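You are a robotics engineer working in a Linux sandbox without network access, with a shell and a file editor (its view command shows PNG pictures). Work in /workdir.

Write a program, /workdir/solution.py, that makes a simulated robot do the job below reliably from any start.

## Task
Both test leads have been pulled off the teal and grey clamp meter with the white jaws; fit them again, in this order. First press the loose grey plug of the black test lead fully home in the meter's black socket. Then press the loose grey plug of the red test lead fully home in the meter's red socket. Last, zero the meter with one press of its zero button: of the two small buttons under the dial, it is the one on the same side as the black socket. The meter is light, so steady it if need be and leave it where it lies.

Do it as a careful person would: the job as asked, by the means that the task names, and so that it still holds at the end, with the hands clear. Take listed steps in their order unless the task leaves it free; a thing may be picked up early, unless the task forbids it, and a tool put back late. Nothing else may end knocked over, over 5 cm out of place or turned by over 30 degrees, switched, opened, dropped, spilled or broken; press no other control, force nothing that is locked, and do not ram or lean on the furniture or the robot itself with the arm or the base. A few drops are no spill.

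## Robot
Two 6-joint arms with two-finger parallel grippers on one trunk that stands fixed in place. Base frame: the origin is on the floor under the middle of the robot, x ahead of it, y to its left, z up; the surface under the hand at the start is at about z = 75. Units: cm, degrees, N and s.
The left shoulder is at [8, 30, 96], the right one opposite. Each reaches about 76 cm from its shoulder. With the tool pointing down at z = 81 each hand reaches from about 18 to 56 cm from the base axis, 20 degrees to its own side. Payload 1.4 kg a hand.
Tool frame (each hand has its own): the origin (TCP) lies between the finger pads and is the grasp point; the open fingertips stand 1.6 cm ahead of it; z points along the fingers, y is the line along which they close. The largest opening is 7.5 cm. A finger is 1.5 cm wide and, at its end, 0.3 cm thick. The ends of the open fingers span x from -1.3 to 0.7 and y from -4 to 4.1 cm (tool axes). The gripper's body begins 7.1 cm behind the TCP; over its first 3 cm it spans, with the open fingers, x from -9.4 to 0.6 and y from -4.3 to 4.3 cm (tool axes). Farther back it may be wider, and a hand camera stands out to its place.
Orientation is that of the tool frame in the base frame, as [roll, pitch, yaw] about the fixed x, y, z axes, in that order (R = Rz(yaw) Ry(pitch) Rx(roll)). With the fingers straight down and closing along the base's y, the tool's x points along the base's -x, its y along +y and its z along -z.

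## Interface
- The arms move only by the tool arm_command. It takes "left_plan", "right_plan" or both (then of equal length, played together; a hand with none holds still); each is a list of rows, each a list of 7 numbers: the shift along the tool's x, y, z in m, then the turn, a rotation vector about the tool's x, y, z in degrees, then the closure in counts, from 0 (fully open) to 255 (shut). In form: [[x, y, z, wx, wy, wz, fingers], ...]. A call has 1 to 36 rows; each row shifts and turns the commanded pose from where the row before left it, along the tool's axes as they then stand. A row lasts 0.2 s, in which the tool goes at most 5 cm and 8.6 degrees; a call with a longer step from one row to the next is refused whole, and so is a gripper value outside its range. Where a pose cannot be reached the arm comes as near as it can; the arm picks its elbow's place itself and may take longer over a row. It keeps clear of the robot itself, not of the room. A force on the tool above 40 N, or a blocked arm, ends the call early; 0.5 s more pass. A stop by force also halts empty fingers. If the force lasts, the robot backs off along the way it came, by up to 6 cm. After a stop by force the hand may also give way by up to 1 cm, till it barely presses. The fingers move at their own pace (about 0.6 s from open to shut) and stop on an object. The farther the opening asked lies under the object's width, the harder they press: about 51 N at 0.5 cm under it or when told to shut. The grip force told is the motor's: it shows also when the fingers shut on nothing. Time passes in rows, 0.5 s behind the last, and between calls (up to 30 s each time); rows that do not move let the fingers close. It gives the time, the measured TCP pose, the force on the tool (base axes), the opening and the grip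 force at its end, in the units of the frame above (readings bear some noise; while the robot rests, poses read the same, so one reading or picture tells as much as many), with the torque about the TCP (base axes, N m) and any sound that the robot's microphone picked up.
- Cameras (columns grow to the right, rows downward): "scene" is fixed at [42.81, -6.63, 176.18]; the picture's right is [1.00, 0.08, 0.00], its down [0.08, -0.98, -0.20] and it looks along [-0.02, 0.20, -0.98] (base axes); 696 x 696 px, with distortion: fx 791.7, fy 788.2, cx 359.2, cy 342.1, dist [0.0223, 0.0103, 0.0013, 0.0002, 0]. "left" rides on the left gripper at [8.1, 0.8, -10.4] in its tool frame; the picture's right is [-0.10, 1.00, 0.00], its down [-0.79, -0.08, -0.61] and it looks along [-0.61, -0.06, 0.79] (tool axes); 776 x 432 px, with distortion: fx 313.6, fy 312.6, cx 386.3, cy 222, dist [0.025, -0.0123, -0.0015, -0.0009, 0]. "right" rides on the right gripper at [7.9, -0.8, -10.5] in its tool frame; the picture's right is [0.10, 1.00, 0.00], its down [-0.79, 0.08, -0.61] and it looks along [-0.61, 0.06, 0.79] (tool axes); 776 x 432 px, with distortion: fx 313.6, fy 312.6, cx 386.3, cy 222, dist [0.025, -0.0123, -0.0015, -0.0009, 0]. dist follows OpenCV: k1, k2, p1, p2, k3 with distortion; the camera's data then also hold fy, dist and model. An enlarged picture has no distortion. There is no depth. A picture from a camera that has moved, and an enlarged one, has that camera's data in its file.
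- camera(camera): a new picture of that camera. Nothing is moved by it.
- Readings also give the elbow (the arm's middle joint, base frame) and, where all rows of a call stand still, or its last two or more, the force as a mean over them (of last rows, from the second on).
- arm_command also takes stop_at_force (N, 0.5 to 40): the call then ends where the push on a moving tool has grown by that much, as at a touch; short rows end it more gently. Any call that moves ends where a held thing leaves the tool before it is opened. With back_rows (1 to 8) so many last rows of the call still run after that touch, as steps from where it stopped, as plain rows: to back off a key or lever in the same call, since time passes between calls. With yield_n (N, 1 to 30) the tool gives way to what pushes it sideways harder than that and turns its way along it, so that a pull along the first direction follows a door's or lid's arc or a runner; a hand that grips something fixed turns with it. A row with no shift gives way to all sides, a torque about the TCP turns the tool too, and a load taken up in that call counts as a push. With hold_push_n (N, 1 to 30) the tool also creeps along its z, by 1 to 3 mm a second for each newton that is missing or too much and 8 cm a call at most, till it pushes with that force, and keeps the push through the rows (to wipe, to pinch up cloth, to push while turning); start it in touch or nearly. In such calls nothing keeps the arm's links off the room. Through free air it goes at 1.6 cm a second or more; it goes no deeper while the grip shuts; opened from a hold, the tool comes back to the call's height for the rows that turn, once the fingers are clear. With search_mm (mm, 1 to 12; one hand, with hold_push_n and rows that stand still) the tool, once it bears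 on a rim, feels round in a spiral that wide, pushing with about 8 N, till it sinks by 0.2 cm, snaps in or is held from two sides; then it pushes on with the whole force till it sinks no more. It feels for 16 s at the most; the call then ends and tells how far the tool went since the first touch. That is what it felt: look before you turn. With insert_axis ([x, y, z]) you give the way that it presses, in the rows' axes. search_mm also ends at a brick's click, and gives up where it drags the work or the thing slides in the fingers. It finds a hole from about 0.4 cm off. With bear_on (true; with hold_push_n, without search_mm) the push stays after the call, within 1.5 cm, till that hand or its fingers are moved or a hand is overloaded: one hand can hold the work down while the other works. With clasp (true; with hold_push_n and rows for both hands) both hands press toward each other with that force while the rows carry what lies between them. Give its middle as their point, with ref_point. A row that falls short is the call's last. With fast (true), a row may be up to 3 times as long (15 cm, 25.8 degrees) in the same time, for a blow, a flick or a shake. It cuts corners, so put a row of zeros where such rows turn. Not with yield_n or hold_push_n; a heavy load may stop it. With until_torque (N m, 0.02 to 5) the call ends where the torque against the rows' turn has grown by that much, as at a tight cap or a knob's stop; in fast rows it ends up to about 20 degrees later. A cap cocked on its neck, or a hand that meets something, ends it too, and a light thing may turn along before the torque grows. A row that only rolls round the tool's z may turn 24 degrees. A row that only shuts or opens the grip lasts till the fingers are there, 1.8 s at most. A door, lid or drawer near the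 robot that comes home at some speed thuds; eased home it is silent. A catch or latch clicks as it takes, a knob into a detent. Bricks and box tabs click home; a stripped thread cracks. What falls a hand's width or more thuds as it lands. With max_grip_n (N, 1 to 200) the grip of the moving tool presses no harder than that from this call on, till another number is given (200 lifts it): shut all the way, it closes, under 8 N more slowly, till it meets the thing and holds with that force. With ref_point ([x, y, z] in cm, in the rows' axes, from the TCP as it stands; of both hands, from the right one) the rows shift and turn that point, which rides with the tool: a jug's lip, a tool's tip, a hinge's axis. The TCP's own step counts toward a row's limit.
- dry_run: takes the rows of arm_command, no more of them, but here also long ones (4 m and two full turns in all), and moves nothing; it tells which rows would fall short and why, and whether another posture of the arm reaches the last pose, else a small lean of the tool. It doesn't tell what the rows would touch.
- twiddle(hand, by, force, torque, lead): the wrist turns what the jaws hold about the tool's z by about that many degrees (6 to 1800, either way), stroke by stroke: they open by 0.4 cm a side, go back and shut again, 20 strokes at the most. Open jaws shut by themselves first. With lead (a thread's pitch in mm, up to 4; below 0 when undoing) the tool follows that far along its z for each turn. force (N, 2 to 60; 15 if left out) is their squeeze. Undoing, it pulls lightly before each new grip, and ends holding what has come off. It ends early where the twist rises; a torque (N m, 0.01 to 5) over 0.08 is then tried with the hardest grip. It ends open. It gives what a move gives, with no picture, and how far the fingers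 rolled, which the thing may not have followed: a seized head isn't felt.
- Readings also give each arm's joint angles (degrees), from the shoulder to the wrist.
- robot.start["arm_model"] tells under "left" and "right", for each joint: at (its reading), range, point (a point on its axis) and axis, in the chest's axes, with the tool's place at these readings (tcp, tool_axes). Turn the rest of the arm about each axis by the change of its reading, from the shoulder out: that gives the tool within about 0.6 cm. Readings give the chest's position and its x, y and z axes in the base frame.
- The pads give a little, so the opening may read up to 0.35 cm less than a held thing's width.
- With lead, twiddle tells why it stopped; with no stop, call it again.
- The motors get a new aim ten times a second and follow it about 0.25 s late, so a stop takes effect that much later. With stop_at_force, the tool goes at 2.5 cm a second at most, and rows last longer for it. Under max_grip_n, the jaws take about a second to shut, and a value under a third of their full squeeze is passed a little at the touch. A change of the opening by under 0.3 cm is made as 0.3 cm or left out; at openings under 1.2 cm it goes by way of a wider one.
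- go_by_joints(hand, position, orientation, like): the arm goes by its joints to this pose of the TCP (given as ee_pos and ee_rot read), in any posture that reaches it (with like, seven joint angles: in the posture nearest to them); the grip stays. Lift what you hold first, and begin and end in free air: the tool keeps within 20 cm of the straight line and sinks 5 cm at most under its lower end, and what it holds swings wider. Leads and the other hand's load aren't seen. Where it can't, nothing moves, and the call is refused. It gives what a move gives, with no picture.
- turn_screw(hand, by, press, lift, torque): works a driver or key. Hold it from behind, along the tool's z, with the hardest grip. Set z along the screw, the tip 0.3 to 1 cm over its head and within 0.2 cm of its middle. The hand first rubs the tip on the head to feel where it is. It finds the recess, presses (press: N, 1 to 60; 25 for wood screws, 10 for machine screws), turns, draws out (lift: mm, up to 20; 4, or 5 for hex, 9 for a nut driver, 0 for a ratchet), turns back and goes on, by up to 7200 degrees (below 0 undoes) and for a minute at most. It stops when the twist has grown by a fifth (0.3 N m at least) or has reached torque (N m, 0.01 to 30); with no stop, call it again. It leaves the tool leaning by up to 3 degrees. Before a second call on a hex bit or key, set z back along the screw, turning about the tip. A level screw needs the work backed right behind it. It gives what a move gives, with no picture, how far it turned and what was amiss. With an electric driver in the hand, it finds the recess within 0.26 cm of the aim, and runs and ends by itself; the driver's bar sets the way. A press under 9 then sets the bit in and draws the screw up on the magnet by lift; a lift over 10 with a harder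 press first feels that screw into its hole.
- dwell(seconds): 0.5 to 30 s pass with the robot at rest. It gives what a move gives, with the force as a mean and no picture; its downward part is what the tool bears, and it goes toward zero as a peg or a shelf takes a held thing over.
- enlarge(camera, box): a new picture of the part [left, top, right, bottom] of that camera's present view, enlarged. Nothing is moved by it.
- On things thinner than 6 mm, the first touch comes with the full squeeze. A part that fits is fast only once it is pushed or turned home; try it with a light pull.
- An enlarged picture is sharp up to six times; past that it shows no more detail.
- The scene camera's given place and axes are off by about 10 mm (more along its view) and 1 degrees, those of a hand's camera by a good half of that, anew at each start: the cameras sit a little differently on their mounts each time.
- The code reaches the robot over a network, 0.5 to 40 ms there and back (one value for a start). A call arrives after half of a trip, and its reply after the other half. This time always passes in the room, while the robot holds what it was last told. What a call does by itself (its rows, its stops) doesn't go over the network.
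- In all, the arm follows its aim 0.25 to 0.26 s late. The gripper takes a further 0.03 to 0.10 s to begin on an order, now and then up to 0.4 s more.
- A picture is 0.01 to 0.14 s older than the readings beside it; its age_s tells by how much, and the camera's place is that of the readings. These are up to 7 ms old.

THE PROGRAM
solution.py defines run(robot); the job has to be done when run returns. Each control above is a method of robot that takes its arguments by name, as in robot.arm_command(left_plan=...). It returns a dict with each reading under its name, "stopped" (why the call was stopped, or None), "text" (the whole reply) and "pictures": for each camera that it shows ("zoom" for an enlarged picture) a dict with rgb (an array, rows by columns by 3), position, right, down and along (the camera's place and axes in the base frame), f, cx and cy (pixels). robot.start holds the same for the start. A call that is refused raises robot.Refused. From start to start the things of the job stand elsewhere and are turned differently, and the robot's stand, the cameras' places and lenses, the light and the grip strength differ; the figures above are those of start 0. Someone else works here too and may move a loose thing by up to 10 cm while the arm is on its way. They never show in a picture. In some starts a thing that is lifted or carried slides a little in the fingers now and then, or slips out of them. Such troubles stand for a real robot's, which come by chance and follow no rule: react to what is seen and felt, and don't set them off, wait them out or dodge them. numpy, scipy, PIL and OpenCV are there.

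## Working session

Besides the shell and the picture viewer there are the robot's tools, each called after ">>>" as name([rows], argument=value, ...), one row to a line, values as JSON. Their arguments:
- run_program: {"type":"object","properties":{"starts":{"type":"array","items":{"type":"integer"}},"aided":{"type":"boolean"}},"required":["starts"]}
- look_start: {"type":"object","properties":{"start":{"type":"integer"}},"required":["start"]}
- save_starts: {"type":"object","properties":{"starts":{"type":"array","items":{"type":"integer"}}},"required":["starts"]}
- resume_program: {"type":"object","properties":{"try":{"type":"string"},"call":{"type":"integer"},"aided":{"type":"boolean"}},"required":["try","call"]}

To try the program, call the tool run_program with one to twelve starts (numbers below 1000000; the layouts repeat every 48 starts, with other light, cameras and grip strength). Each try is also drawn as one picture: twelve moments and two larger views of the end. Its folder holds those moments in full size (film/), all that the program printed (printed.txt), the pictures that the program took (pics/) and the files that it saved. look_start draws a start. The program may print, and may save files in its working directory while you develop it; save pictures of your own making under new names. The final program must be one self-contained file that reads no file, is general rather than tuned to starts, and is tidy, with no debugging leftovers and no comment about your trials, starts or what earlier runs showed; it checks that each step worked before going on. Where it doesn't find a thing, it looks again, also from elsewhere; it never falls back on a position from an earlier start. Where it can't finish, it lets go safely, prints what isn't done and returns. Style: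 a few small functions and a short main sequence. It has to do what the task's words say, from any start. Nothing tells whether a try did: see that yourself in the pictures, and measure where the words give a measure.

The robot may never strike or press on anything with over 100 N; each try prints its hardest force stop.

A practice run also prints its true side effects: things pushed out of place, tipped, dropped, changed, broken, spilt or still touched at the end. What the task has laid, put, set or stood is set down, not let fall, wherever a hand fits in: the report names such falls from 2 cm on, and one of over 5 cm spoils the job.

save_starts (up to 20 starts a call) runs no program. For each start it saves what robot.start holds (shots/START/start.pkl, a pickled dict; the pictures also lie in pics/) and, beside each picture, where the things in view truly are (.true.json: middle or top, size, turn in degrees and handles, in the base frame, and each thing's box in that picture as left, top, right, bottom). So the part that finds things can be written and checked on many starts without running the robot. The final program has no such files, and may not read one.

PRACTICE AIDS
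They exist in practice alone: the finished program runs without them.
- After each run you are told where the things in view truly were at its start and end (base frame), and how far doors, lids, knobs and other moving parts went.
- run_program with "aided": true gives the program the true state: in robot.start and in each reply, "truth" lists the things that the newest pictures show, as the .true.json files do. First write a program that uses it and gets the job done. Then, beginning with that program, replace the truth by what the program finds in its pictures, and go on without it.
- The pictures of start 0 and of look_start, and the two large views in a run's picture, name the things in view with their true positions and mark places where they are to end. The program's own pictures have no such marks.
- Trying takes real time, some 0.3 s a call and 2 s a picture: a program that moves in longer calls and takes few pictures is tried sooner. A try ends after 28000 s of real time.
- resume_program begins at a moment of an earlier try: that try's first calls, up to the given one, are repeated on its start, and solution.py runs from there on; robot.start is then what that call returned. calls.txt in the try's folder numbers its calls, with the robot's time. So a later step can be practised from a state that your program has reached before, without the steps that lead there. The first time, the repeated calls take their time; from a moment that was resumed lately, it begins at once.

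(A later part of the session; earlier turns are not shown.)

View /workdir/runs/012_start13/film.png

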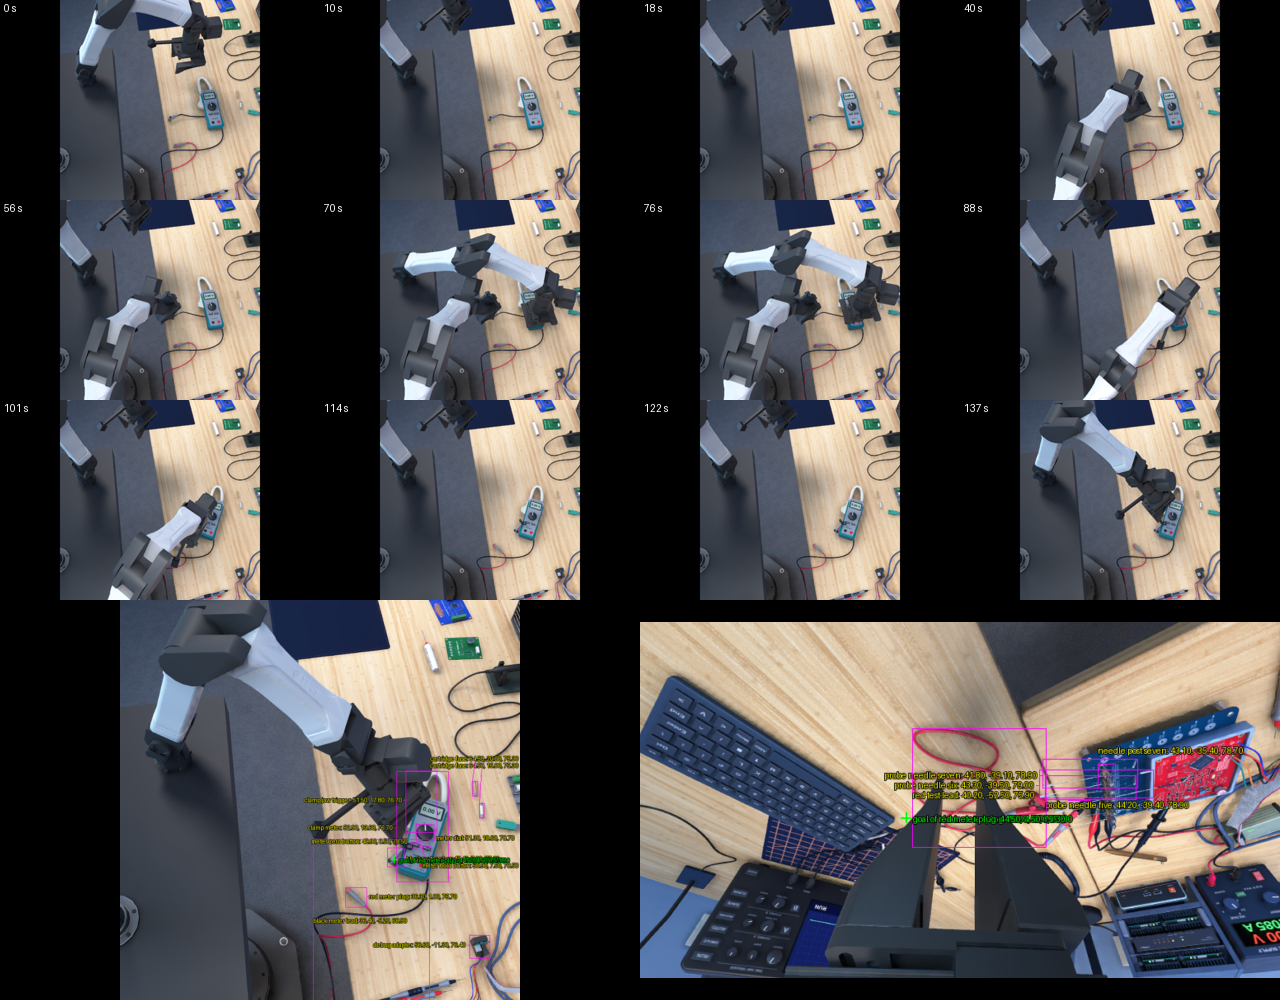

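```bash
cd /workdir; wc -l dev/p*.py; cat dev/p1_geom.py dev/p4_arm.py
```

```text
   76 dev/p1_geom.py
   55 dev/p2_shapes.py
  392 dev/p3_vision.py
  175 dev/p4_arm.py
  280 dev/p5_plan.py
  322 dev/p6_job.py
 1300 total
"""Fits both test leads to the clamp meter, black before red, and then presses its zero button."""
from itertools import product
from typing import Callable, NamedTuple

import cv2
import numpy as np
from scipy.optimize import least_squares, nnls
from scipy.spatial.transform import Rotation

X, Y, Z = np.eye(3)
inv, norm = np.linalg.inv, np.linalg.norm


class Trouble(Exception):
    """A step did not work this time."""


def need(value, trouble):
    if value is None or isinstance(value, (bool, np.bool_)) and not value:
        raise Trouble(trouble)
    return value


# ---------------------------------------------------------------- geometry (cm, degrees; poses may come in stacks)

def unit(v):
    return v / norm(v, axis=-1, keepdims=True)


def turn(vector):
    return Rotation.from_rotvec(np.reshape(vector, (-1, 3)), degrees=True).as_matrix().reshape(*np.shape(vector), 3)


def spin(degrees, axis):
    return turn(np.multiply.outer(degrees, axis))


def turn_of(R):
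    return Rotation.from_matrix(R).as_rotvec(degrees=True)


def frame(origin=(0, 0, 0), R=np.eye(3)):
    T = np.zeros((*np.broadcast_shapes(np.shape(origin)[:-1], R.shape[:-2]), 4, 4))
    T[..., :3, :3], T[..., :3, 3], T[..., 3, 3] = R, origin, 1
    return T


def apply(T, points):
    origin = T[..., :3, 3] if np.ndim(points) == 1 else T[..., None, :3, 3]
    return np.asarray(points, float) @ T[..., :3, :3].swapaxes(-1, -2) + origin


def shifted(T, by):
    return frame(T[..., :3, 3] + by, T[..., :3, :3])


def angle(a, b):
    return np.degrees(np.arccos(np.clip((unit(a) * unit(b)).sum(-1), -1, 1)))


def degrees_between(A, B):
    return np.degrees(np.arccos(np.clip(((A * B)[..., :3, :3].sum((-1, -2)) - 1) / 2, -1, 1)))


def bearing(v):
    return np.degrees(np.arctan2(v[..., 1], v[..., 0]))


def ramp(value, zero, one):
    return np.clip((value - zero) / (one - zero), 0, 1)


def grid(*axes):
    """Every combination of the values, one array for each axis."""
    return np.array(list(product(*axes)), float).T



# ---------------------------------------------------------------- the arms

SHOULDER = {"left": np.array([6.0, 30, 96]), "right": np.array([6.0, -30, 96])}
OTHER = {"left": "right", "right": "left"}
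LINKS, HAND, WRIST_BEND = np.array([26.39, 25.22, 7.39]), np.array([4.4, 0, 16.72]), 13.78
LIMITS = np.array([[-120, -80, 10, -84, -80, -113], [120, 100, 150, 84, 80, 113]])
PLAY = np.array([0.7, 1.6, 1.2, 1.6, 1.4, 1.2])
STIFFNESS = np.array([1.4, 1.35, 1.35, 0.135, 0.135, 0.1])
DOWN = np.diag([-1.0, 1, -1])
TIP = np.array([0.69, 0, 1.45])
HOVER = 6.0


def tool(origin, heading, tilt=0.0, roll=0.0):
    """A pose with the fingers down, leaning by tilt toward heading, that is, away from the hand's camera."""
    return frame(origin, spin(heading, Z) @ spin(tilt, -Y) @ spin(roll, X) @ DOWN)


def heading_of(T):
    return bearing(np.cross(T[..., :3, 1], Z))


def joints_of(side, T):
    """Swing, shoulder, elbow, and the wrist's pitch, yaw and roll for a tool pose; the elbow is 0 if out of reach."""
    upper, fore, short = LINKS
    wrist = apply(T, -HAND) - SHOULDER[side]
    R = spin(bearing(wrist), -Z) @ T[..., :3, :3]
    pitch, yaw = np.arctan2(R[..., 0, 2], R[..., 2, 2]) % (2 * np.pi), np.arcsin(np.clip(R[..., 1, 2], -1, 1))
    out, up = norm(wrist[..., :2], axis=-1) - 2 - short * np.sin(pitch), wrist[..., 2] - short * np.cos(pitch)
    elbow = np.arccos(np.clip((out ** 2 + up ** 2 - upper ** 2 - fore ** 2) / (2 * upper * fore), -1, 1))
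    shoulder = np.arctan2(out, up) - np.arctan2(fore * np.sin(elbow), upper + fore * np.cos(elbow))
    bend, roll = pitch - shoulder - elbow - np.radians(WRIST_BEND), np.arctan2(R[..., 1, 0], R[..., 1, 1])
    return np.stack([bearing(wrist), *np.degrees([shoulder, elbow, bend, yaw, roll])], -1)


def skeleton(side, joints):
    """The elbow and the two joints of the wrist."""
    slopes = np.cumsum(joints[..., 1:4] + WRIST_BEND * Z, -1)
    return apply(frame(SHOULDER[side], spin(joints[..., 0], Z)), np.cumsum(spin(slopes, Y) @ Z * LINKS[:, None], -2) + 2 * X)


def pose_at(side, joints):
    R = spin(joints[..., 0], Z) @ spin(joints[..., 1:4].sum(-1) + WRIST_BEND, Y) @ spin(joints[..., 4], -X) @ spin(joints[..., 5], Z)
    return frame(skeleton(side, joints)[..., 2, :] + R @ HAND, R)


def leeway(side, T):
    """Degrees to the nearest joint limit; the camera meets the forearm before the wrist's own limit."""
    q = joints_of(side, T)
    margins = np.minimum((q - LIMITS[0]) * [1, 1, 0.6, 1, 1, 1], LIMITS[1] - q)
    return np.minimum(margins.min(-1), 72 + abs(q[..., 5]) / 4 - q[..., 3])


def between(A, B, share):
    step = turn_of(A[:3, :3].T @ B[:3, :3])
    return frame(A[:3, 3] + np.multiply.outer(share, B[:3, 3] - A[:3, 3]), A[:3, :3] @ spin(share, step))


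def steps(A, B, length, rotation=6.0):
    count = max(norm(B[:3, 3] - A[:3, 3]) / length, degrees_between(A, B) / rotation, 1e-6)
    return list(between(A, B, np.linspace(0, 1, int(np.ceil(count)) + 1)[1:]))


def paced(path, length, rotation):
    """Poses along a path, evenly spaced by at most length and rotation, with a gentle start and end."""
    sizes = np.maximum(norm(np.diff(path[:, :3, 3], axis=0), axis=1) / length, degrees_between(path[1:], path[:-1]) / rotation) + 1e-6
    ends = np.cumsum([0, *sizes])
    paces = np.cumsum([0.4] + [1] * int(ends[-1]) + [0.5, 0.2])
    places = np.interp(paces * ends[-1] / paces[-1], ends, np.arange(len(ends))).clip(0, len(sizes) - 1e-9)
    return [between(path[int(place)], path[int(place) + 1], place % 1) for place in places]


class Arm(Camera):
    """One arm with its camera: `aim` is the commanded pose, `pose` the one that is read, `held` that of a plug in the fingers."""

    def __init__(self, link, side):
        super().__init__(link, side)
        self.side, self.outward, self.opening = side, np.sign(SHOULDER[side][1]), 7.5
        self.mount, self.calibrated, self.senses, self.way, self.colour, self.held = np.eye(4), False, np.ones(6), None, None, None
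        self.aim = self.tool_pose(link.start)
        self.lens = inv(self.aim) @ self.told
        self.read(link.start)

    def tool_pose(self, reply):
        return frame(reply[self.side + "_ee_pos"], Rotation.from_euler("xyz", reply[self.side + "_ee_rot"], degrees=True).as_matrix())

    def read(self, reply):
        self.reply, self.pose, self.gap = reply, self.tool_pose(reply), reply[self.side + "_finger_gap"]
        self.told, self.fix = self.pose @ self.lens, self.pose @ self.mount @ inv(self.pose)
        self.hidden = [apply(self.pose, part) for part in finger_parts(self.gap).values()]

    def play(self, poses):
        """Run through poses, one row each."""
        closure = int(np.clip(round(255 * (1 - self.opening / 7.5)), 0, 255))
        for first in range(0, len(poses), 36):
            path = np.array([self.aim, *poses[first:first + 36]])
            rows = [[*map(float, step[:3, 3] / 100), *map(float, turn_of(step[:3, :3])), closure] for step in inv(path[:-1]) @ path[1:]]
            self.read(self.link.call("arm_command", **{self.side + "_plan": rows}))
            self.aim = self.pose if self.reply["stopped"] else path[-1]
            need(not self.reply["stopped"], f"the {self.side} arm was stopped: {self.reply['stopped']}")

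    def slide(self, shift, length=1.5):
        self.play(steps(self.aim, shifted(self.aim, shift), length))

    def travel(self, goal, length=4.0):
        """Through free air by the joints, never lower than on the straight way."""
        start, end = joints_of(self.side, np.array([self.aim, goal]))
        shares = np.linspace(0, 1, int(abs(end - start).max() / 2) + 3)[1:-1]
        path = pose_at(self.side, start + shares[:, None] * (end - start))
        path[:, 2, 3] = np.maximum(path[:, 2, 3], self.aim[2, 3] + shares * (goal[2, 3] - self.aim[2, 3]))
        self.play(paced(np.array([self.aim, *path, goal]), length, 2 * length))
        if norm(self.aim[:3, 3] - self.pose[:3, 3]) > 3.5 or degrees_between(self.aim, self.pose) > 9:
            self.aim = self.pose

    def park(self):
        rest = tool((25, 45 * self.outward, 94), 35 * self.outward, 15)
        if norm(self.aim[:3, 3] - rest[:3, 3]) > 3:
            self.travel(rest)

    def settle(self, goal, way):
        """Come to rest at goal with every joint's friction taken up as for going on along way."""
        aim = self.aim @ inv(self.pose) @ goal
        joints, further = joints_of(self.side, np.array([aim, shifted(aim, way)]))
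        rates = further - joints + [0.15, 0.06, 0.15, -0.06, 0, 0.5]
        self.way, self.senses = way, np.sign(rates - 0.3 * np.sign(rates[0]) * np.eye(6)[4])
        before = pose_at(self.side, joints - self.senses * PLAY)
        self.play(steps(self.aim, before, 1.5) + [before, *between(before, aim, np.array([0.4, 0.7, 0.9, 1, 1]))])

    def nudge(self, shift, length=0.5):
        """Shift the fingertips after settling, without turning any joint back."""
        joints = joints_of(self.side, self.aim)
        trials = pose_at(self.side, joints + np.diag(self.senses))
        effects = np.hstack([apply(trials, TIP) - apply(self.aim, TIP), 0.02 * turn_of(trials[:, :3, :3] @ self.aim[:3, :3].T)])
        goal = pose_at(self.side, joints + self.senses * nnls(effects.T, np.append(shift, np.zeros(3)))[0])
        self.play(steps(self.aim, goal, length) + [goal])

    def grip(self, opening):
        self.opening = opening
        self.play([self.aim] * 3)

    def release(self):
        """Open a little, and back off the way the hand came."""
        self.colour = self.held = None
        if self.opening == 0 and self.gap > 0.2:
            self.grip(min(7.5, 1.2 * self.gap + 0.6))
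        if self.way is not None:
            way, self.way = self.way, None
            self.slide(-(HOVER - 1) * way, 1.0)

    def press(self, tip, forces, sound):
        """Bear straight down on what the tip touches, harder step by step, until the sound is heard; then ease off."""
        joints = joints_of(self.side, self.pose)
        sinks = apply(pose_at(self.side, joints), tip)[2] - apply(pose_at(self.side, joints + 0.1 * np.eye(6)), tip)[:, 2]
        for force in forces:
            if sound not in self.link.sounds:
                goal = pose_at(self.side, joints + force * sinks / 100 / np.radians(0.1) / STIFFNESS)
                self.play(steps(self.aim, goal, 0.6, 2) + [goal])
        self.play(steps(self.aim, pose_at(self.side, joints), 1, 3))
        return sound in self.link.sounds

    def calibrate(self):
        """Find how the camera sits on its mount from the fingertips it shows, over a few backgrounds if need be."""
        self.opening, fits = 2.6, []
        for x, y, heading in ((33, 20, -30), (30, 12, -50), (38, 10, -30), (28, 26, 0)):
            if all(share < 0.85 for share, _ in fits):
                self.travel(tool((x, y * self.outward, 91), heading * self.outward, 5))
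                self.fix, self.hidden = np.eye(4), []
                view = self.look(apply(self.pose, block((-1, 0.7), (-1.3, 1.3), (-0.5, 1.45))), 1.8)
                starts = self.pose @ frame(np.array([0 * X, 0.8 * X, -0.8 * X, 0.6 * Y, -0.6 * Y]))
                pose, share, _ = best_fit(view, finger_model(self.gap), starts, (1.0, 0.8, 0.5, 0.3, 0.2, 0.1, 0.05),
                                          slack=(1, 1, 1, 0.3, 0.3, 0.3), prior=self.pose)
                fits.append((share, inv(pose) @ self.pose))
        self.mount, self.calibrated = max(fits, key=lambda pair: pair[0])[1], True
```

```bash
cd /workdir; cat dev/p6_job.py
```

```text
# ---------------------------------------------------------------- looking and reaching

class Bench:
    """The cameras, the arms, and what is known of the meter, has been done, and has been tried."""

    def __init__(self, robot):
        self.link = Link(robot)
        self.scene, self.arms = Camera(self.link, "scene"), {side: Arm(self.link, side) for side in SHOULDER}
        self.meter, self.spots, self.seated, self.zeroed, self.tried = None, None, {}, False, []

    def doubt(self, what, poses):
        """A cost on poses like those that have been tried before."""
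        return sum(5 * ramp(degrees_between(poses, T), 45, 0) for name, T in self.tried if name == what)

    def seated_parts(self):
        return [apply(seat, part) for colour, seat in self.seated.items() for part in PLUGS[colour].values()]

    def seated_solids(self):
        return [solid for colour, seat in self.seated.items() for solid in plug_solids(colour, self.meter @ seat)]

    def use(self, side):
        self.arms[OTHER[side]].park()
        return self.arms[side]

    def on_ray(self, pose, height):
        """The scene camera tells distances poorly, so a pose is moved along its ray to a known height."""
        eye = self.scene.told[:3, 3]
        return frame(eye + (pose[:3, 3] - eye) * (height - eye[2]) / (pose[2, 3] - eye[2]), pose[:3, :3])

    def find(self, thing, covers=()):
        """Search with the scene camera, then with the camera of each hand."""
        pose = self.scene.hunt(thing, (31, 55), (-24, 0, 24), 12, covers)
        if pose is not None and thing is THE_METER:
            return self.on_ray(pose, thing.height)
        if pose is not None:
            on_meter = clearance(balls(self.on_ray(pose, TABLE + 1.5)[None, :3, 3]), meter_solids(self.meter)[:1]) < -0.3
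            return self.on_ray(pose, TABLE + 3.1 * on_meter + pose[2, 3] - underside(thing.name, pose))
        for arm in self.arms.values():
            if pose is None:
                arm.travel(tool((30, 24 * arm.outward, 98), -45 * arm.outward, 5))
                pose = arm.hunt(thing, (24, 40, 56), np.array([-8, 8, 24]) * arm.outward, 8, covers)
                arm.park()
        return need(pose, f"the {thing.name} {'' if thing is THE_METER else 'plug '}is not to be seen")

    def survey(self):
        """With the hands clear, find the meter and see which plugs sit in it."""
        for arm in self.arms.values():
            if not arm.calibrated:
                arm.calibrate()
            arm.park()
        meter = None if self.meter is None else self.scene.recognise(THE_METER, self.meter, 4.5)
        self.meter = self.find(THE_METER) if meter is None else self.on_ray(meter, THE_METER.height)
        if "pop" in self.link.sounds and self.seated:
            for colour in [colour for colour in self.seated if not self.shows_seated(colour)] or list(self.seated)[-1:]:
                del self.seated[colour]
        self.link.sounds = ""

    def shows_seated(self, colour):
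        seat = self.meter @ self.seated[colour]
        plug = self.scene.follow(THE_PLUG[colour], seat)
        return plug is not None and norm((self.on_ray(plug, seat[2, 3]) - seat)[:3, 3]) < 0.5

    def find_plug(self, colour):
        plug = self.find(THE_PLUG[colour], [apply(self.meter, part) for part in self.seated_parts()])
        view = self.scene.look(block((22, 62), (-32, 32), (TABLE,)), 0)
        self.spots = bare_spots(view)
        return plug, read_lead(self.scene.look(plug[None, :3, 3], 24), colour, plug, self.meter)


def check_hold(arm):
    """Make sure that the plug is still in the fingers, and see how it sits there."""
    need(arm.gap > 0.25, "the plug has left the fingers")
    thing, guess = THE_PLUG[arm.colour], arm.pose @ arm.held
    view = arm.look(apply(guess, thing.corners), 1.0)
    options = dict(reaches=(0.4, 0.3, 0.2, 0.1, 0.05, 0.03), slack=(0.5, 0.2, 0.5, 5, 10, 5), prior=guess)
    pose, share, _ = best_fit(view, thing.model, [guess], **options)
    if share < 0.85:
        pose, share, _ = best_fit(view, thing.model, guess @ frame(0.4 * np.array([0 * X, X, -X, Z, -Z])), **options)
    if share > 0.6:
        arm.held = inv(arm.pose) @ pose


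class Target:
    """A thing that one hand's camera keeps in sight; fixtures are parts that ride on it and hide some of it."""

    def __init__(self, arm, thing, guess, fixtures=(), turns=()):
        self.arm, self.thing, self.pose, self.fixtures = arm, thing, guess, fixtures
        pose = arm.recognise(thing, guess, 4.5, self.covers(), turns)
        if pose is None and thing is THE_METER:
            arm.slide(HOVER * Z)
            pose = arm.hunt(thing, guess[0, 3] + np.array([-6, 6]), guess[1, 3] + np.array([-6, 6]), 6, self.covers()[len(fixtures):])
        self.update(pose)

    def covers(self):
        load = [apply(self.arm.pose @ self.arm.held, part) for part in PLUGS[self.arm.colour].values()] if self.arm.colour else []
        return [apply(self.pose, part) for part in self.fixtures] + load

    def update(self, pose):
        self.pose = need(pose, f"the {'meter' if self.thing is THE_METER else 'plug'} is not where it was")

    def follow(self):
        if self.arm.colour:
            check_hold(self.arm)
        self.update(self.arm.follow(self.thing, self.pose, self.covers()))


def close_in(target, place, way, stages, beyond=0.0):
    """Bring the tool along way to place(), both in the target's frame, correcting by sight at each stage's distance to its tolerance."""
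    arm, settled = target.arm, False
    for distance, tolerance in stages:
        for attempt in range(10):
            goal, direction = target.pose @ frame(-distance * way) @ place(), target.pose[:3, :3] @ way
            miss = apply(goal, TIP) - apply(arm.pose, TIP)
            ahead, aside, askew = miss @ direction, norm(np.cross(miss, direction)), degrees_between(goal, arm.pose)
            need(askew < 40, "the target has turned")
            settled = settled and ahead > -0.35 and aside < 0.6 and askew < 4 + attempt / 2
            if settled and ahead < 0.4 and aside < tolerance * (1 + attempt / 8):
                break
            if settled:
                arm.nudge(miss)
            else:
                arm.settle(goal, direction)
            settled = True
            target.follow()
        else:
            raise Trouble("the hand does not come to its place")
    arm.nudge(miss + (distance + beyond) * direction, 0.3)


# ---------------------------------------------------------------- the steps of the job

def reach_for(bench, colour, plug, lead):
    """Bring a hand over the plug, choosing the grasp anew from what its camera shows."""
    sides = [choose_puller(bench, colour, plug, lead)] if lacking(colour, lead) > 0 else list(SHOULDER)
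    pose, arm = plug, None

    def effort(grasp):
        return grasp.cost + (degrees_between(pose @ grasp.tool, arm.pose) / 50 if arm is bench.arms[grasp.side] else 4)

    for _ in range(4):
        solids = [(shifted(T, (pose - plug)[:3, 3]), *size) for T, *size in meter_solids(bench.meter) + bench.seated_solids()]
        grasp = need(min(grasps(bench, sides, colour, pose, lead, solids), key=effort, default=None), "no hand can take the plug")
        if arm is not bench.arms[grasp.side]:
            arm, pose = bench.use(grasp.side), frame(plug[:3, 3], pose[:3, :3])
        elif degrees_between(pose @ grasp.tool, arm.pose) < 25:
            return target, grasp
        arm.opening = grasp.opening
        arm.travel(pose @ frame(-HOVER * grasp.way) @ grasp.tool)
        target = Target(arm, THE_PLUG[colour], pose, turns=RESTING)
        pose = target.pose
    raise Trouble("the plug looks different from every side")


def take(target, grasp, distance):
    """Close in on a plug and shut the fingers on it."""
    arm, by_barrel = target.arm, grasp.sequel == "seat"
    arm.opening = grasp.opening
    close_in(target, lambda: grasp.tool, grasp.way, [(distance, 0.15)], 0 if by_barrel else 0.2)
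    arm.grip(0)
    for _ in range(2):
        if by_barrel and arm.gap > 1.1:
            arm.grip(arm.gap + 0.5)
            arm.grip(0)
    need(0.8 < arm.gap < 1.15 if by_barrel else 0.3 < arm.gap < 1.6, "the fingers did not shut on the plug alone")
    arm.colour, arm.held = target.thing.name, inv(grasp.shut)


def draw_lead(bench, arm, plug, lead):
    """Draw more of a pinned lead out from under the meter, while the other hand steadies the meter."""
    cost, hold, wait, shift = choose_pull(bench, arm.side, arm.colour, arm.held, plug, lead)
    need(cost < HOPELESS, "the other hand has no room to steady the meter")
    bench.tried.append(("hold", hold))
    drift = (arm.aim @ arm.held - plug)[:3, 3]
    arm.play(steps(arm.aim, shifted(wait, drift), 1.0, 4))
    helper = bench.arms[OTHER[arm.side]]
    helper.opening = 7.5
    helper.travel(bench.meter @ frame((HOVER + 1) * Z) @ hold)
    close_in(Target(helper, THE_METER, bench.meter, bench.seated_parts()), lambda: hold, -Z, [(3.2, 0.25)])
    helper.grip(0)
    need(helper.gap > 3, "the fingers did not shut on the meter")
    arm.slide(shift[:3, 3], 0.7)
    arm.slide(-2 * unit(shift[:3, 3]))
    helper.release()
    helper.park()


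def hand_over(bench, giver, lead):
    """Hold the plug up by its tail, and take it by its barrel with the other hand."""
    taker = bench.arms[OTHER[giver.side]]
    cost, plug, grasp = choose_meeting(bench, giver.side, giver.colour, giver.held, lead)
    need(cost < HOPELESS, "the hands cannot meet")
    bench.tried.append(("meeting", grasp))
    giver.travel(plug @ inv(giver.held), 3.0)
    check_hold(giver)
    plug = giver.pose @ giver.held
    taker.opening = 2.2
    taker.travel(plug @ frame(8 * Z) @ grasp)
    target = Target(taker, THE_PLUG[giver.colour], plug, [apply(inv(giver.held), part) for part in finger_parts(giver.gap).values()])
    take(target, Grasp(0, taker.side, 2.2, grasp, grasp, -Z, "seat"), 2.3)
    giver.way, taker.way = giver.pose[:3, 2], None
    giver.release()
    giver.park()
    return taker


def carry(bench, arm, lead, straight):
    """Bring the held plug over its socket, choosing its turn anew from what the camera shows; gives the meter in sight and the seat."""
    meter = None
    for _ in range(4):
        check_hold(arm)
        cost, seat = cheapest(*seat_costs(bench, arm.side, arm.colour, arm.held[None], lead, straight))
        need(cost < HOPELESS, "the socket is out of reach with this grasp")
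        over = bench.meter @ seat @ frame(4 * Z) @ inv(arm.held)
        if meter and degrees_between(over, arm.pose) < 25 and norm((over - arm.pose)[:3, 3]) < 5.5:
            return meter, seat
        arm.travel(over, 3.0)
        meter = Target(arm, THE_METER, bench.meter, bench.seated_parts())
        bench.meter = meter.pose
    raise Trouble("the meter does not stay in its place")


def insert(bench, meter, seat):
    """Line the plug up with its socket and push; True once it has snapped home."""
    arm, bench.link.sounds = meter.arm, ""
    bench.tried.append((arm.colour + " seat", seat))
    for _ in range(2):
        close_in(meter, lambda: seat @ inv(arm.held), -Z, [(1.6, 0.4), (0.5, 0.12)], 0.5)
        meter.follow()
        in_line = norm((inv(meter.pose @ seat) @ arm.pose @ arm.held)[:2, 3]) < 0.28
        if "snap" in bench.link.sounds or in_line and arm.press(arm.held[:3, 3], (8, 14, 18, 22, 26), "snap"):
            bench.seated[arm.colour], bench.meter = seat, meter.pose
            return True
        arm.slide(1.8 * Z, 0.5)
    arm.slide(HOVER * Z)
    return False


def fit_plug(bench, colour):
    plug, lead = bench.find_plug(colour)
    target, grasp = reach_for(bench, colour, plug, lead)
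    bench.tried.append((colour + grasp.side, grasp.tool))
    take(target, grasp, 2.3)
    arm, lift = target.arm, 2.5 * Z + target.pose[:3, 0] * [1, 1, 0]
    straight = heading_of(arm.pose)[None] + lead.ease
    arm.slide(lift)
    check_hold(arm)
    if lacking(colour, lead) > 0:
        draw_lead(bench, arm, frame(plug[:3, 3] + lift, (arm.pose @ arm.held)[:3, :3]), lead)
    else:
        arm.slide(2 * lift)
    need(grasp.sequel != "lay down", "the plug has to be put down and taken anew")
    if grasp.sequel == "hand over":
        arm, straight = hand_over(bench, arm, lead), None
    need(any(insert(bench, *carry(bench, arm, lead, straight)) for _ in range(3)), "the plug does not snap home")
    arm.release()


def zero_meter(bench):
    arm = bench.use(min(SHOULDER, key=lambda side: choose_press(bench, side)[0]))
    arm.opening = 0
    arm.travel(bench.meter @ frame(HOVER * Z) @ choose_press(bench, arm.side)[1])
    meter = Target(arm, THE_METER, bench.meter, bench.seated_parts())
    bench.meter = meter.pose
    cost, press = choose_press(bench, arm.side)
    need(cost < HOPELESS, "the zero button is out of reach")
    bench.tried.append(("press", press))
    if degrees_between(meter.pose @ press, arm.pose) > 20:
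        arm.travel(meter.pose @ frame(HOVER * Z) @ press)
        meter.follow()
    try:
        close_in(meter, lambda: press, -Z, [(3.5, 0.5), (0.8, 0.12)], 0.3)
        need(arm.press(TIP, (3, 5, 7, 9), "click"), "the zero button does not click")
    finally:
        bench.zeroed = "click" in bench.link.sounds


def lay_down(bench, arm):
    """Stand the held plug on the bench, lowering it until it is borne."""
    rest = choose_rest(bench, arm)
    arm.slide(max(0, TABLE + 9 - arm.pose[2, 3]) * Z)
    arm.travel(shifted(rest, 4 * Z), 3.0)
    arm.settle(rest, -Z)
    for _ in range(8):
        height = arm.pose[2, 3]
        arm.nudge(-0.6 * Z)
        if height - arm.pose[2, 3] < 0.25:
            return


def let_go(bench):
    """Leave both hands empty and clear of the work."""
    for arm in sorted(bench.arms.values(), key=lambda arm: arm.colour is not None):
        for step in (lambda: arm.colour and arm.gap > 0.25 and lay_down(bench, arm), arm.release, arm.park):
            try:
                step()
            except Trouble as trouble:
                print(f"While letting go, {trouble}.")


def still_to_do(bench):
    return [f"fit the {colour} plug" for colour in PLUGS if colour not in bench.seated] + ["zero the meter"] * (not bench.zeroed)


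def run(robot):
    bench = Bench(robot)
    for _ in range(14):
        try:
            bench.survey()
            loose = [colour for colour in PLUGS if colour not in bench.seated]
            if loose:
                fit_plug(bench, loose[0])
            elif not bench.zeroed:
                zero_meter(bench)
            else:
                return
        except Trouble as trouble:
            print(f"Starting this step again: {trouble}.")
        let_go(bench)
    if still_to_do(bench):
        print("Not done: " + ", ".join(still_to_do(bench)) + ".")
```

```bash
cd /workdir; cat dev/p5_plan.py
```

```text
# ---------------------------------------------------------------- room for the hands

HOPELESS = 100.0


def bench_top(height=TABLE):
    """Solids are boxes with rounded edges: pose, lowest corner, highest corner, radius."""
    return [(np.eye(4), (-100, -200, 0), (200, 200, height), 0)]


def meter_solids(meter):
    """The case, the jaws, the trigger and the dial."""
    return [(meter, (-1.8, -2.5, -2.6), (13.8, 2.5, -0.5), 0.5), (meter, (14, -1.9, -1.8), (21.4, 1.9, -1.3), 0.5),
            (meter, (8.5, 0, -3), (15, 5, -0.5), 0), (meter, (5, -1.5, 0), (8, 1.5, 0.6), 0)]


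def plug_solids(colour, plug):
    height, tail_height, _, length = PLUG_SIZES[colour]
    return [(plug, (0, 0, 0.3), (0, 0, height - 0.4), 0.55), (plug, (0, 0, tail_height), (length + 2, 0, tail_height), 0.45)]


def underside(colour, plug):
    return apply(plug, PLUGS[colour]["barrel"])[..., 2].min(-1)


def balls(points, radius=0.0):
    return np.concatenate([points, np.broadcast_to(radius, points.shape[:-1])[..., None]], -1)


def fingers(T, gap):
    """Points on the fingers of a tool at T, as balls."""
    ends = [np.linspace(part[:4], part[4:], 4).reshape(-1, 2, 2, 3) for part in finger_parts(gap).values()]
    return balls(apply(T, np.vstack([np.linspace(end[:, 0], end[:, 1], 4).reshape(-1, 3) for end in ends])))


def hand(T, gap):
    """Balls that fill the rest of the hand: the fingers' carriages, the body, the motor and the camera."""
    parts = np.vstack([grid((-3.4, -0.8), (-gap / 2 - 0.8, gap / 2 + 0.8), (-4.8,), (1.5,)).T, grid((-7.2, -4.4, -1.6), (-2.3, 2.3), (-9.3,), (2.8,)).T,
                       [(-4.4, 0, -13.5, 4), (3.5, 0, -12, 1.5), (8.4, 0, -11.2, 2.2)]])
    return balls(apply(T, parts[:, :3]), parts[:, 3])


def limb(side, T, gap):
    """Balls that fill the hand, the wrist and the forearm."""
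    elbow, bend, wrist = np.moveaxis(skeleton(side, joints_of(side, T)), -2, 0)
    return np.concatenate([hand(T, gap), balls(np.stack([wrist, *np.linspace(elbow, bend, 6)], -2), 4.3)], -2)


def clearance(things, solids):
    gaps = np.full(things.shape[:-2], np.inf)
    for pose, low, high, radius in solids:
        local = apply(inv(pose), things[..., :3])
        beyond = np.maximum(low - local, local - high)
        gaps = np.minimum(gaps, (norm(np.maximum(beyond, 0), axis=-1) + np.minimum(beyond.max(-1), 0) - things[..., 3]).min(-1) - radius)
    return gaps


def apart(a, b):
    a, b = a[..., :, None, :], b[..., None, :, :]
    return (norm(a[..., :3] - b[..., :3], axis=-1) - a[..., 3] - b[..., 3]).min((-1, -2))


def shortfall(have, want):
    """A cost that grows from 0, at what is wanted, to hopeless where nothing is left."""
    return HOPELESS * (have <= 0) + 10 * ramp(have, want, 0) ** 2


def awkwardness(side, poses, gap, solids, room):
    """How near tool poses, and the way down to them, bring the arm to its limits and the hand to solids."""
    cost = shortfall(np.minimum(leeway(side, poses), leeway(side, shifted(poses, HOVER * Z)) + 3), 14)
    ok = cost < HOPELESS
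    if ok.any():
        cost[ok] += shortfall(clearance(fingers(poses[ok], gap), solids), room) + shortfall(clearance(hand(poses[ok], gap), solids), 1.2)
    return cost


def discomfort(poses):
    """A hand that leans far sees the bench poorly."""
    return ((np.degrees(np.arcsin(np.clip(-poses[..., 2, 0], -1, 1))) - 12) / 18) ** 2


def cheapest(costs, *stacks):
    best = np.unravel_index(costs.argmin(), costs.shape)
    return costs[best], *(np.broadcast_to(stack, (*costs.shape, 4, 4))[best] for stack in stacks)


# ---------------------------------------------------------------- leads

class Lead(NamedTuple):
    """In the meter's frame: where the lead will stay put, its length up to there if the meter pins it, and the turn that straightens it."""
    anchor: np.ndarray
    free: float
    ease: float


def read_lead(view, colour, plug, meter):
    """A lead counts as pinned if it heads into the meter or goes out of sight at its edge, and does not show on its face."""
    points, shows = trace_lead(view, colour, plug)
    points, plug = apply(inv(meter), points) * [1, 1, 0] - 1.55 * Z, inv(meter) @ plug
    onward = points + (points - points[np.maximum(np.arange(len(points)) - 3, 0)])
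    gaps, gaps_onward = (clearance(balls(course[:, None]), meter_solids(np.eye(4))) for course in (points, onward))
    lengths, first = LEAD_STEP * np.arange(len(points)), np.append(gaps[:-1] < 0.5, True).argmax()
    spare, there = lengths - norm(points - SOCKETS[colour], axis=1), slice(first, first + 10)
    lost = gaps_onward[first] < -0.6 or ((shows < 0.25) & (gaps < 0.3))[there].any() or gaps[-1] < 1.3 and first + 4 > len(points)
    pinned = lost and ((shows > 0.5) & (gaps < -0.9))[there].sum() < 4 and spare[first] < 22
    last = first if pinned else np.append(spare[:-1] > 12, True).argmax()
    chords = np.unwrap([bearing(plug[:3, 0]), *bearing(points[:last + 1] - plug[:3, 3]), bearing(points[last] - SOCKETS[colour])], period=360)
    return Lead(points[last], lengths[last] if pinned else np.inf, chords[-1] - chords[0])


def lacking(colour, lead):
    """By how much a pinned lead is too short for its plug to be brought to the socket."""
    return norm((lead.anchor - SOCKETS[colour])[:2]) + 12 - lead.free


def lead_costs(colour, lead, seats):
    """For plugs seated in these ways, how near tail and lead will pass to what has to stay clear."""
    _, tail_height, _, length = PLUG_SIZES[colour]
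    tails, share = apply(seats, block(np.linspace(1, length, 5), (0,), (tail_height,))), np.linspace(0, 1, 30)[:, None]
    ends = tails[:, -1:]
    curves = (1 - share) ** 2 * ends + 2 * share * (1 - share) * (ends + 8 * seats[:, None, :3, 0]) + share ** 2 * lead.anchor
    trails = np.concatenate([tails, curves], 1)
    keep_clear = [(curves, SOCKETS[colour]), (trails, ZERO)] + [(trails, SOCKETS["red"])] * (colour == "black")
    return sum(shortfall(norm((points - place)[..., :2], axis=-1).min(1) + 0.1, 2.8) for points, place in keep_clear)


# ---------------------------------------------------------------- choosing grasps

class Grasp(NamedTuple):
    """The tool's pose in the plug's frame as the fingers begin to shut and once they have, and what follows on the grasp."""
    cost: float
    side: str
    opening: float
    tool: np.ndarray
    shut: np.ndarray
    way: np.ndarray
    sequel: str


def barrel_grasps(colour):
    """The tool in the plug's frame, with its pads on both sides of the barrel."""
    flip, tilt = grid((0, 180), range(0, 46, 5))
    poses, lowest = tool((0, 0, 0), flip, tilt), {"black": 0.9, "red": 0.38}[colour] + 0.44 * np.sin(np.radians(tilt))
    return shifted(poses, lowest[:, None] * Z - apply(poses, (0.25, 0, 1.45)))


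def rod_grasps(plug, rod):
    """The tool in the plug's frame, from about above, with its pads on both sides of a round part that lies along the rod's x."""
    up = (plug @ rod)[2, :3]
    roll, flip, tilt = grid(range(-30, 31, 10), (0, 180), range(-10, 41, 10))
    poses = tool((0, 0, 0), flip, tilt)
    poses = shifted(poses, (0.4 * abs(np.sin(np.radians(tilt))) - 0.25)[:, None] * Z - apply(poses, np.outer(0.2 + 0.1 * np.sign(tilt), X)[:, None] + 1.45 * Z)[:, 0])
    return rod @ frame(R=spin(roll - np.degrees(np.arctan2(up[1], up[2])), X)) @ poses


def seat_costs(bench, side, colour, helds, lead, straight=None):
    """The costs of all ways to turn plugs held like this over their socket; straight is the hand's heading for a straight lead."""
    yaws = np.arange(0, 360, 6)
    seats = frame(SOCKETS[colour] + SEATED * Z, spin(yaws, Z))
    poses, others = bench.meter @ seats @ inv(helds)[:, None], bench.seated_solids()
    cost = awkwardness(side, poses, 1.7, bench_top(bench.meter[2, 3] - 3.1) + meter_solids(bench.meter), 0.3) + discomfort(poses)
    ok = cost < HOPELESS
    if others and ok.any():
        cost[ok] += shortfall(clearance(fingers(poses[ok], 1.7), others), 0.8)
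        cost += shortfall(clearance(balls(apply(bench.meter @ seats, np.outer(range(1, 7), X) + PLUG_SIZES[colour][1] * Z), 0.5), others), 1)
    bend = (bearing(lead.anchor - SOCKETS[colour]) - yaws + 180) % 360 - 180
    looped = 0 if straight is None else abs(straight[:, None] - heading_of(poses) - bend) > 180
    return cost + lead_costs(colour, lead, seats) + 5 * (bend / 150) ** 2 + 3 * looped + bench.doubt(colour + " seat", seats), seats


def choose_meeting(bench, giver, colour, held, lead):
    """Where to hold up a plug by its tail for the other hand: the cost, the plug's pose, and that hand's grasp."""
    taker, takes, holder = OTHER[giver], barrel_grasps(colour), inv(held)
    take_costs = (seat_costs(bench, taker, colour, inv(takes), lead)[0].min(1) + shortfall(apart(hand(takes, 2.2), hand(holder, 0.7)), 1.5)
                  + shortfall(np.minimum(*(apart(fingers(takes, gap), fingers(holder, 1.2)) for gap in (1, 2.2))) - 0.35, 0.8))
    x, y, yaw, roll, pitch = grid((30, 37), (-12, 0, 12), range(0, 360, 15), range(-75, 76, 15), (-30, -15, 0, 15))
    plugs = frame(np.column_stack([x, y, np.full_like(x, TABLE + 14)]), spin(yaw, Z) @ spin(pitch, Y) @ spin(roll, X))
    span = apply(bench.meter, lead.anchor) - plugs[:, :3, 3]
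    base = shortfall(leeway(giver, plugs @ holder), 25) + norm(span, axis=1) / 12 + (angle(span, plugs[:, :3, 0]) / 120) ** 2
    options = []
    for k in np.argsort(take_costs)[:6]:
        cost = base + take_costs[k] + sum(shortfall(leeway(taker, plugs @ frame(height * Z) @ takes[k]), 25) for height in (0, 8)) / 2
        best = np.argsort(cost)[:150]
        limbs = limb(giver, plugs[best] @ holder, 0.7), limb(taker, plugs[best] @ takes[k], 2.2)
        cost = cost[best] + shortfall(apart(limbs[0][:, -7:], limbs[1][:, -7:]), 6) + sum(shortfall(clearance(part, bench_top()) - 4, 5) for part in limbs)
        options.append(cheapest(cost, plugs[best], takes[k]))
    return min(options, key=lambda option: option[0])


def direct_grasps(bench, side, colour, plug, lead, solids):
    """Grasps by the barrel, from which the plug can be seated; the closing pads may set a leaning plug straighter."""
    shuts, pivot = barrel_grasps(colour), 0.4 * PLUG_SIZES[colour][0] * Z
    later = seat_costs(bench, side, colour, inv(shuts), lead, heading_of(plug @ shuts) + lead.ease)[0].min(1)
    for roll in (0, 10, 20, 28):
        righting, opening = frame(pivot, spin(-np.sign(plug[2, 1]) * roll, X)) @ frame(-pivot), 2.6 + roll / 40
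        poses = plug @ righting @ shuts
        costs = awkwardness(side, poses, opening, solids + bench_top(underside(colour, plug)), 0.35) + discomfort(poses) / 2 + roll / 4
        for cost, after, shut in zip(costs, later, shuts):
            yield Grasp(cost + min(after, 45), side, opening, righting @ shut, shut, -righting[:3, 2], "seat" if after < 45 else "lay down")


def indirect_grasps(bench, side, colour, plug, lead, solids):
    """Grasps by the tail, for handing the plug over, and across the barrel, for laying it down elsewhere."""
    height, tail_height, neck, _ = PLUG_SIZES[colour]
    for rod, opening in (frame((neck + 0.9, 0, tail_height)), 1.9), (frame(0.5 * height * Z, spin(-90, Y)), 2.4):
        tools = rod_grasps(plug, rod)
        costs = awkwardness(side, plug @ tools, opening, solids + bench_top(underside(colour, plug) - 0.2), 0.4) + discomfort(plug @ tools) / 2
        costs += shortfall(clearance(fingers(tools, opening), plug_solids(colour, np.eye(4))), 0.35)
        for k in np.argsort(costs)[:8]:
            after = 12 + choose_meeting(bench, side, colour, inv(tools[k]), lead)[0] if rod[0, 3] and costs[k] < HOPELESS else 50
            way = inv(plug)[:3, :3] @ (tools[k][:3, 1] @ plug[2, :3] * (plug @ tools[k])[:3, 1] - Z)
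            yield Grasp(costs[k] + min(after, 50), side, opening, tools[k], tools[k], unit(way), "hand over" if after < 50 else "lay down")


def grasps(bench, sides, colour, plug, lead, solids):
    """The ways to take a plug, best first."""
    found = []
    for kind in (direct_grasps, indirect_grasps):
        if all(grasp.cost > 18 for grasp in found):
            found += [grasp._replace(cost=grasp.cost + bench.doubt(colour + side, grasp.tool))
                      for side in sides for grasp in kind(bench, side, colour, plug, lead, solids) if grasp.cost < HOPELESS]
    return sorted(found, key=lambda grasp: grasp.cost)


def hold_costs(bench, side, lead):
    """The costs and the poses, in the meter's frame, of grips across the meter's case or its jaws."""
    x, flip, tilt = grid((0, 2, 4, 6, 16.8), (0, 180), range(0, 41, 8))
    holds = tool(np.column_stack([x, 0 * x, -1.9 - 0.3 * (x > 15)]), flip, tilt) @ frame(0.4 * X - TIP)
    cost = awkwardness(side, bench.meter @ holds, 7.5, bench_top() + meter_solids(bench.meter) + bench.seated_solids(), 0.6)
    return cost + abs(x - lead.anchor[0]) / 3 + discomfort(bench.meter @ holds) + bench.doubt("hold", holds), holds


def choose_pull(bench, side, colour, held, plug, lead):
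    """For drawing a pinned lead out: the other hand's grip on the meter, this hand's pose meanwhile, and its shift."""
    end, anchor = apply(plug, PLUGS[colour]["lead"][:32].mean(0)), apply(bench.meter, lead.anchor)
    heading, tilt, roll = grid(heading_of(plug @ inv(held)) + np.arange(-60, 61, 20), range(0, 46, 15), range(-45, 46, 15))
    waits = tool((0, 0, 0), heading, tilt, roll)
    waits = shifted(waits, end - apply(waits @ held @ inv(plug), end))
    wait_costs = awkwardness(side, waits, 1, bench_top() + meter_solids(bench.meter) + bench.seated_solids(), 1.5) + degrees_between(waits, plug @ inv(held)) / 30
    wait_costs += shortfall(underside(colour, waits @ held) - TABLE + 0.5, 1.5)
    veer, rise = grid(range(-75, 76, 25), (20, 35, 55))
    shifts = anchor + spin(bearing(end - anchor) + veer, Z) @ spin(rise, -Y) @ X * (lead.free + lacking(colour, lead) + 5) - end
    ends = shifted(waits[:, None], shifts)
    pull_costs = wait_costs[:, None] + shortfall(leeway(side, ends), 14) + abs(veer) / 25 + rise / 20 + shortfall(30 - abs(ends[..., 1, 3]), 8)
    costs, holds = hold_costs(bench, OTHER[side], lead)
    options = []
    for k in np.argsort(costs)[:20]:
        helper = limb(OTHER[side], shifted(bench.meter @ holds[k], np.outer((0, HOVER), Z)), 7.5).reshape(-1, 4)
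        room = np.minimum(apart(limb(side, waits, 1), helper)[:, None], apart(limb(side, ends, 1), helper))
        options.append(cheapest(costs[k] + pull_costs + shortfall(room - 0.5, 7), holds[k], waits[:, None], frame(shifts)))
    return min(options, key=lambda option: option[0])


def choose_puller(bench, colour, plug, lead):
    """The side that should take a plug with a pinned lead, so that the other can steady the meter."""
    def cost(side):
        ways = grasps(bench, [side], colour, plug, lead, meter_solids(bench.meter) + bench.seated_solids())
        return ways[0].cost + choose_pull(bench, side, colour, inv(ways[0].shut), shifted(plug, 2.5 * Z), lead)[0] if ways else np.inf
    return min(SHOULDER, key=cost)


def choose_rest(bench, arm):
    """The tool's pose for standing its plug on a bare spot nearby, as upright as it can."""
    spots = bench.spots[np.argsort(norm(bench.spots - arm.pose[:3, 3], axis=1))[:60:2], None]
    poses = tool(spots, *grid(heading_of(arm.pose) + np.arange(-90, 91, 30), range(-15, 46, 10), range(-45, 46, 15)))
    lowest = np.minimum(apply(poses @ arm.held, THE_PLUG[arm.colour].corners)[..., 2].min(-1), apply(poses, TIP)[..., 2] - 0.5)
    poses = shifted(poses, (TABLE + 1.5 - lowest)[..., None] * Z)
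    cost = angle((poses @ arm.held)[..., :3, 2], Z) / 10 + norm(spots - arm.pose[:3, 3], axis=-1) / 4 + degrees_between(poses, arm.pose) / 40
    best = np.argsort((cost + shortfall(leeway(arm.side, poses), 14)).ravel())[:300]
    poses = poses.reshape(-1, 4, 4)[best]
    return cheapest(cost.ravel()[best] + awkwardness(arm.side, poses, 2, bench_top() + meter_solids(bench.meter), 1.5), poses)[1]


def choose_press(bench, side):
    """Cost and tool pose, in the meter's frame, of the best way to put the shut fingertips on the zero button."""
    presses = tool(ZERO, *grid(range(0, 360, 10), range(15, 51, 5))) @ frame(-TIP)
    solids = bench_top(bench.meter[2, 3] - 3.1) + meter_solids(bench.meter)[1:] + bench.seated_solids()
    return cheapest(awkwardness(side, bench.meter @ presses, 0, solids, 1.3) + discomfort(bench.meter @ presses) + bench.doubt("press", presses), presses)
```

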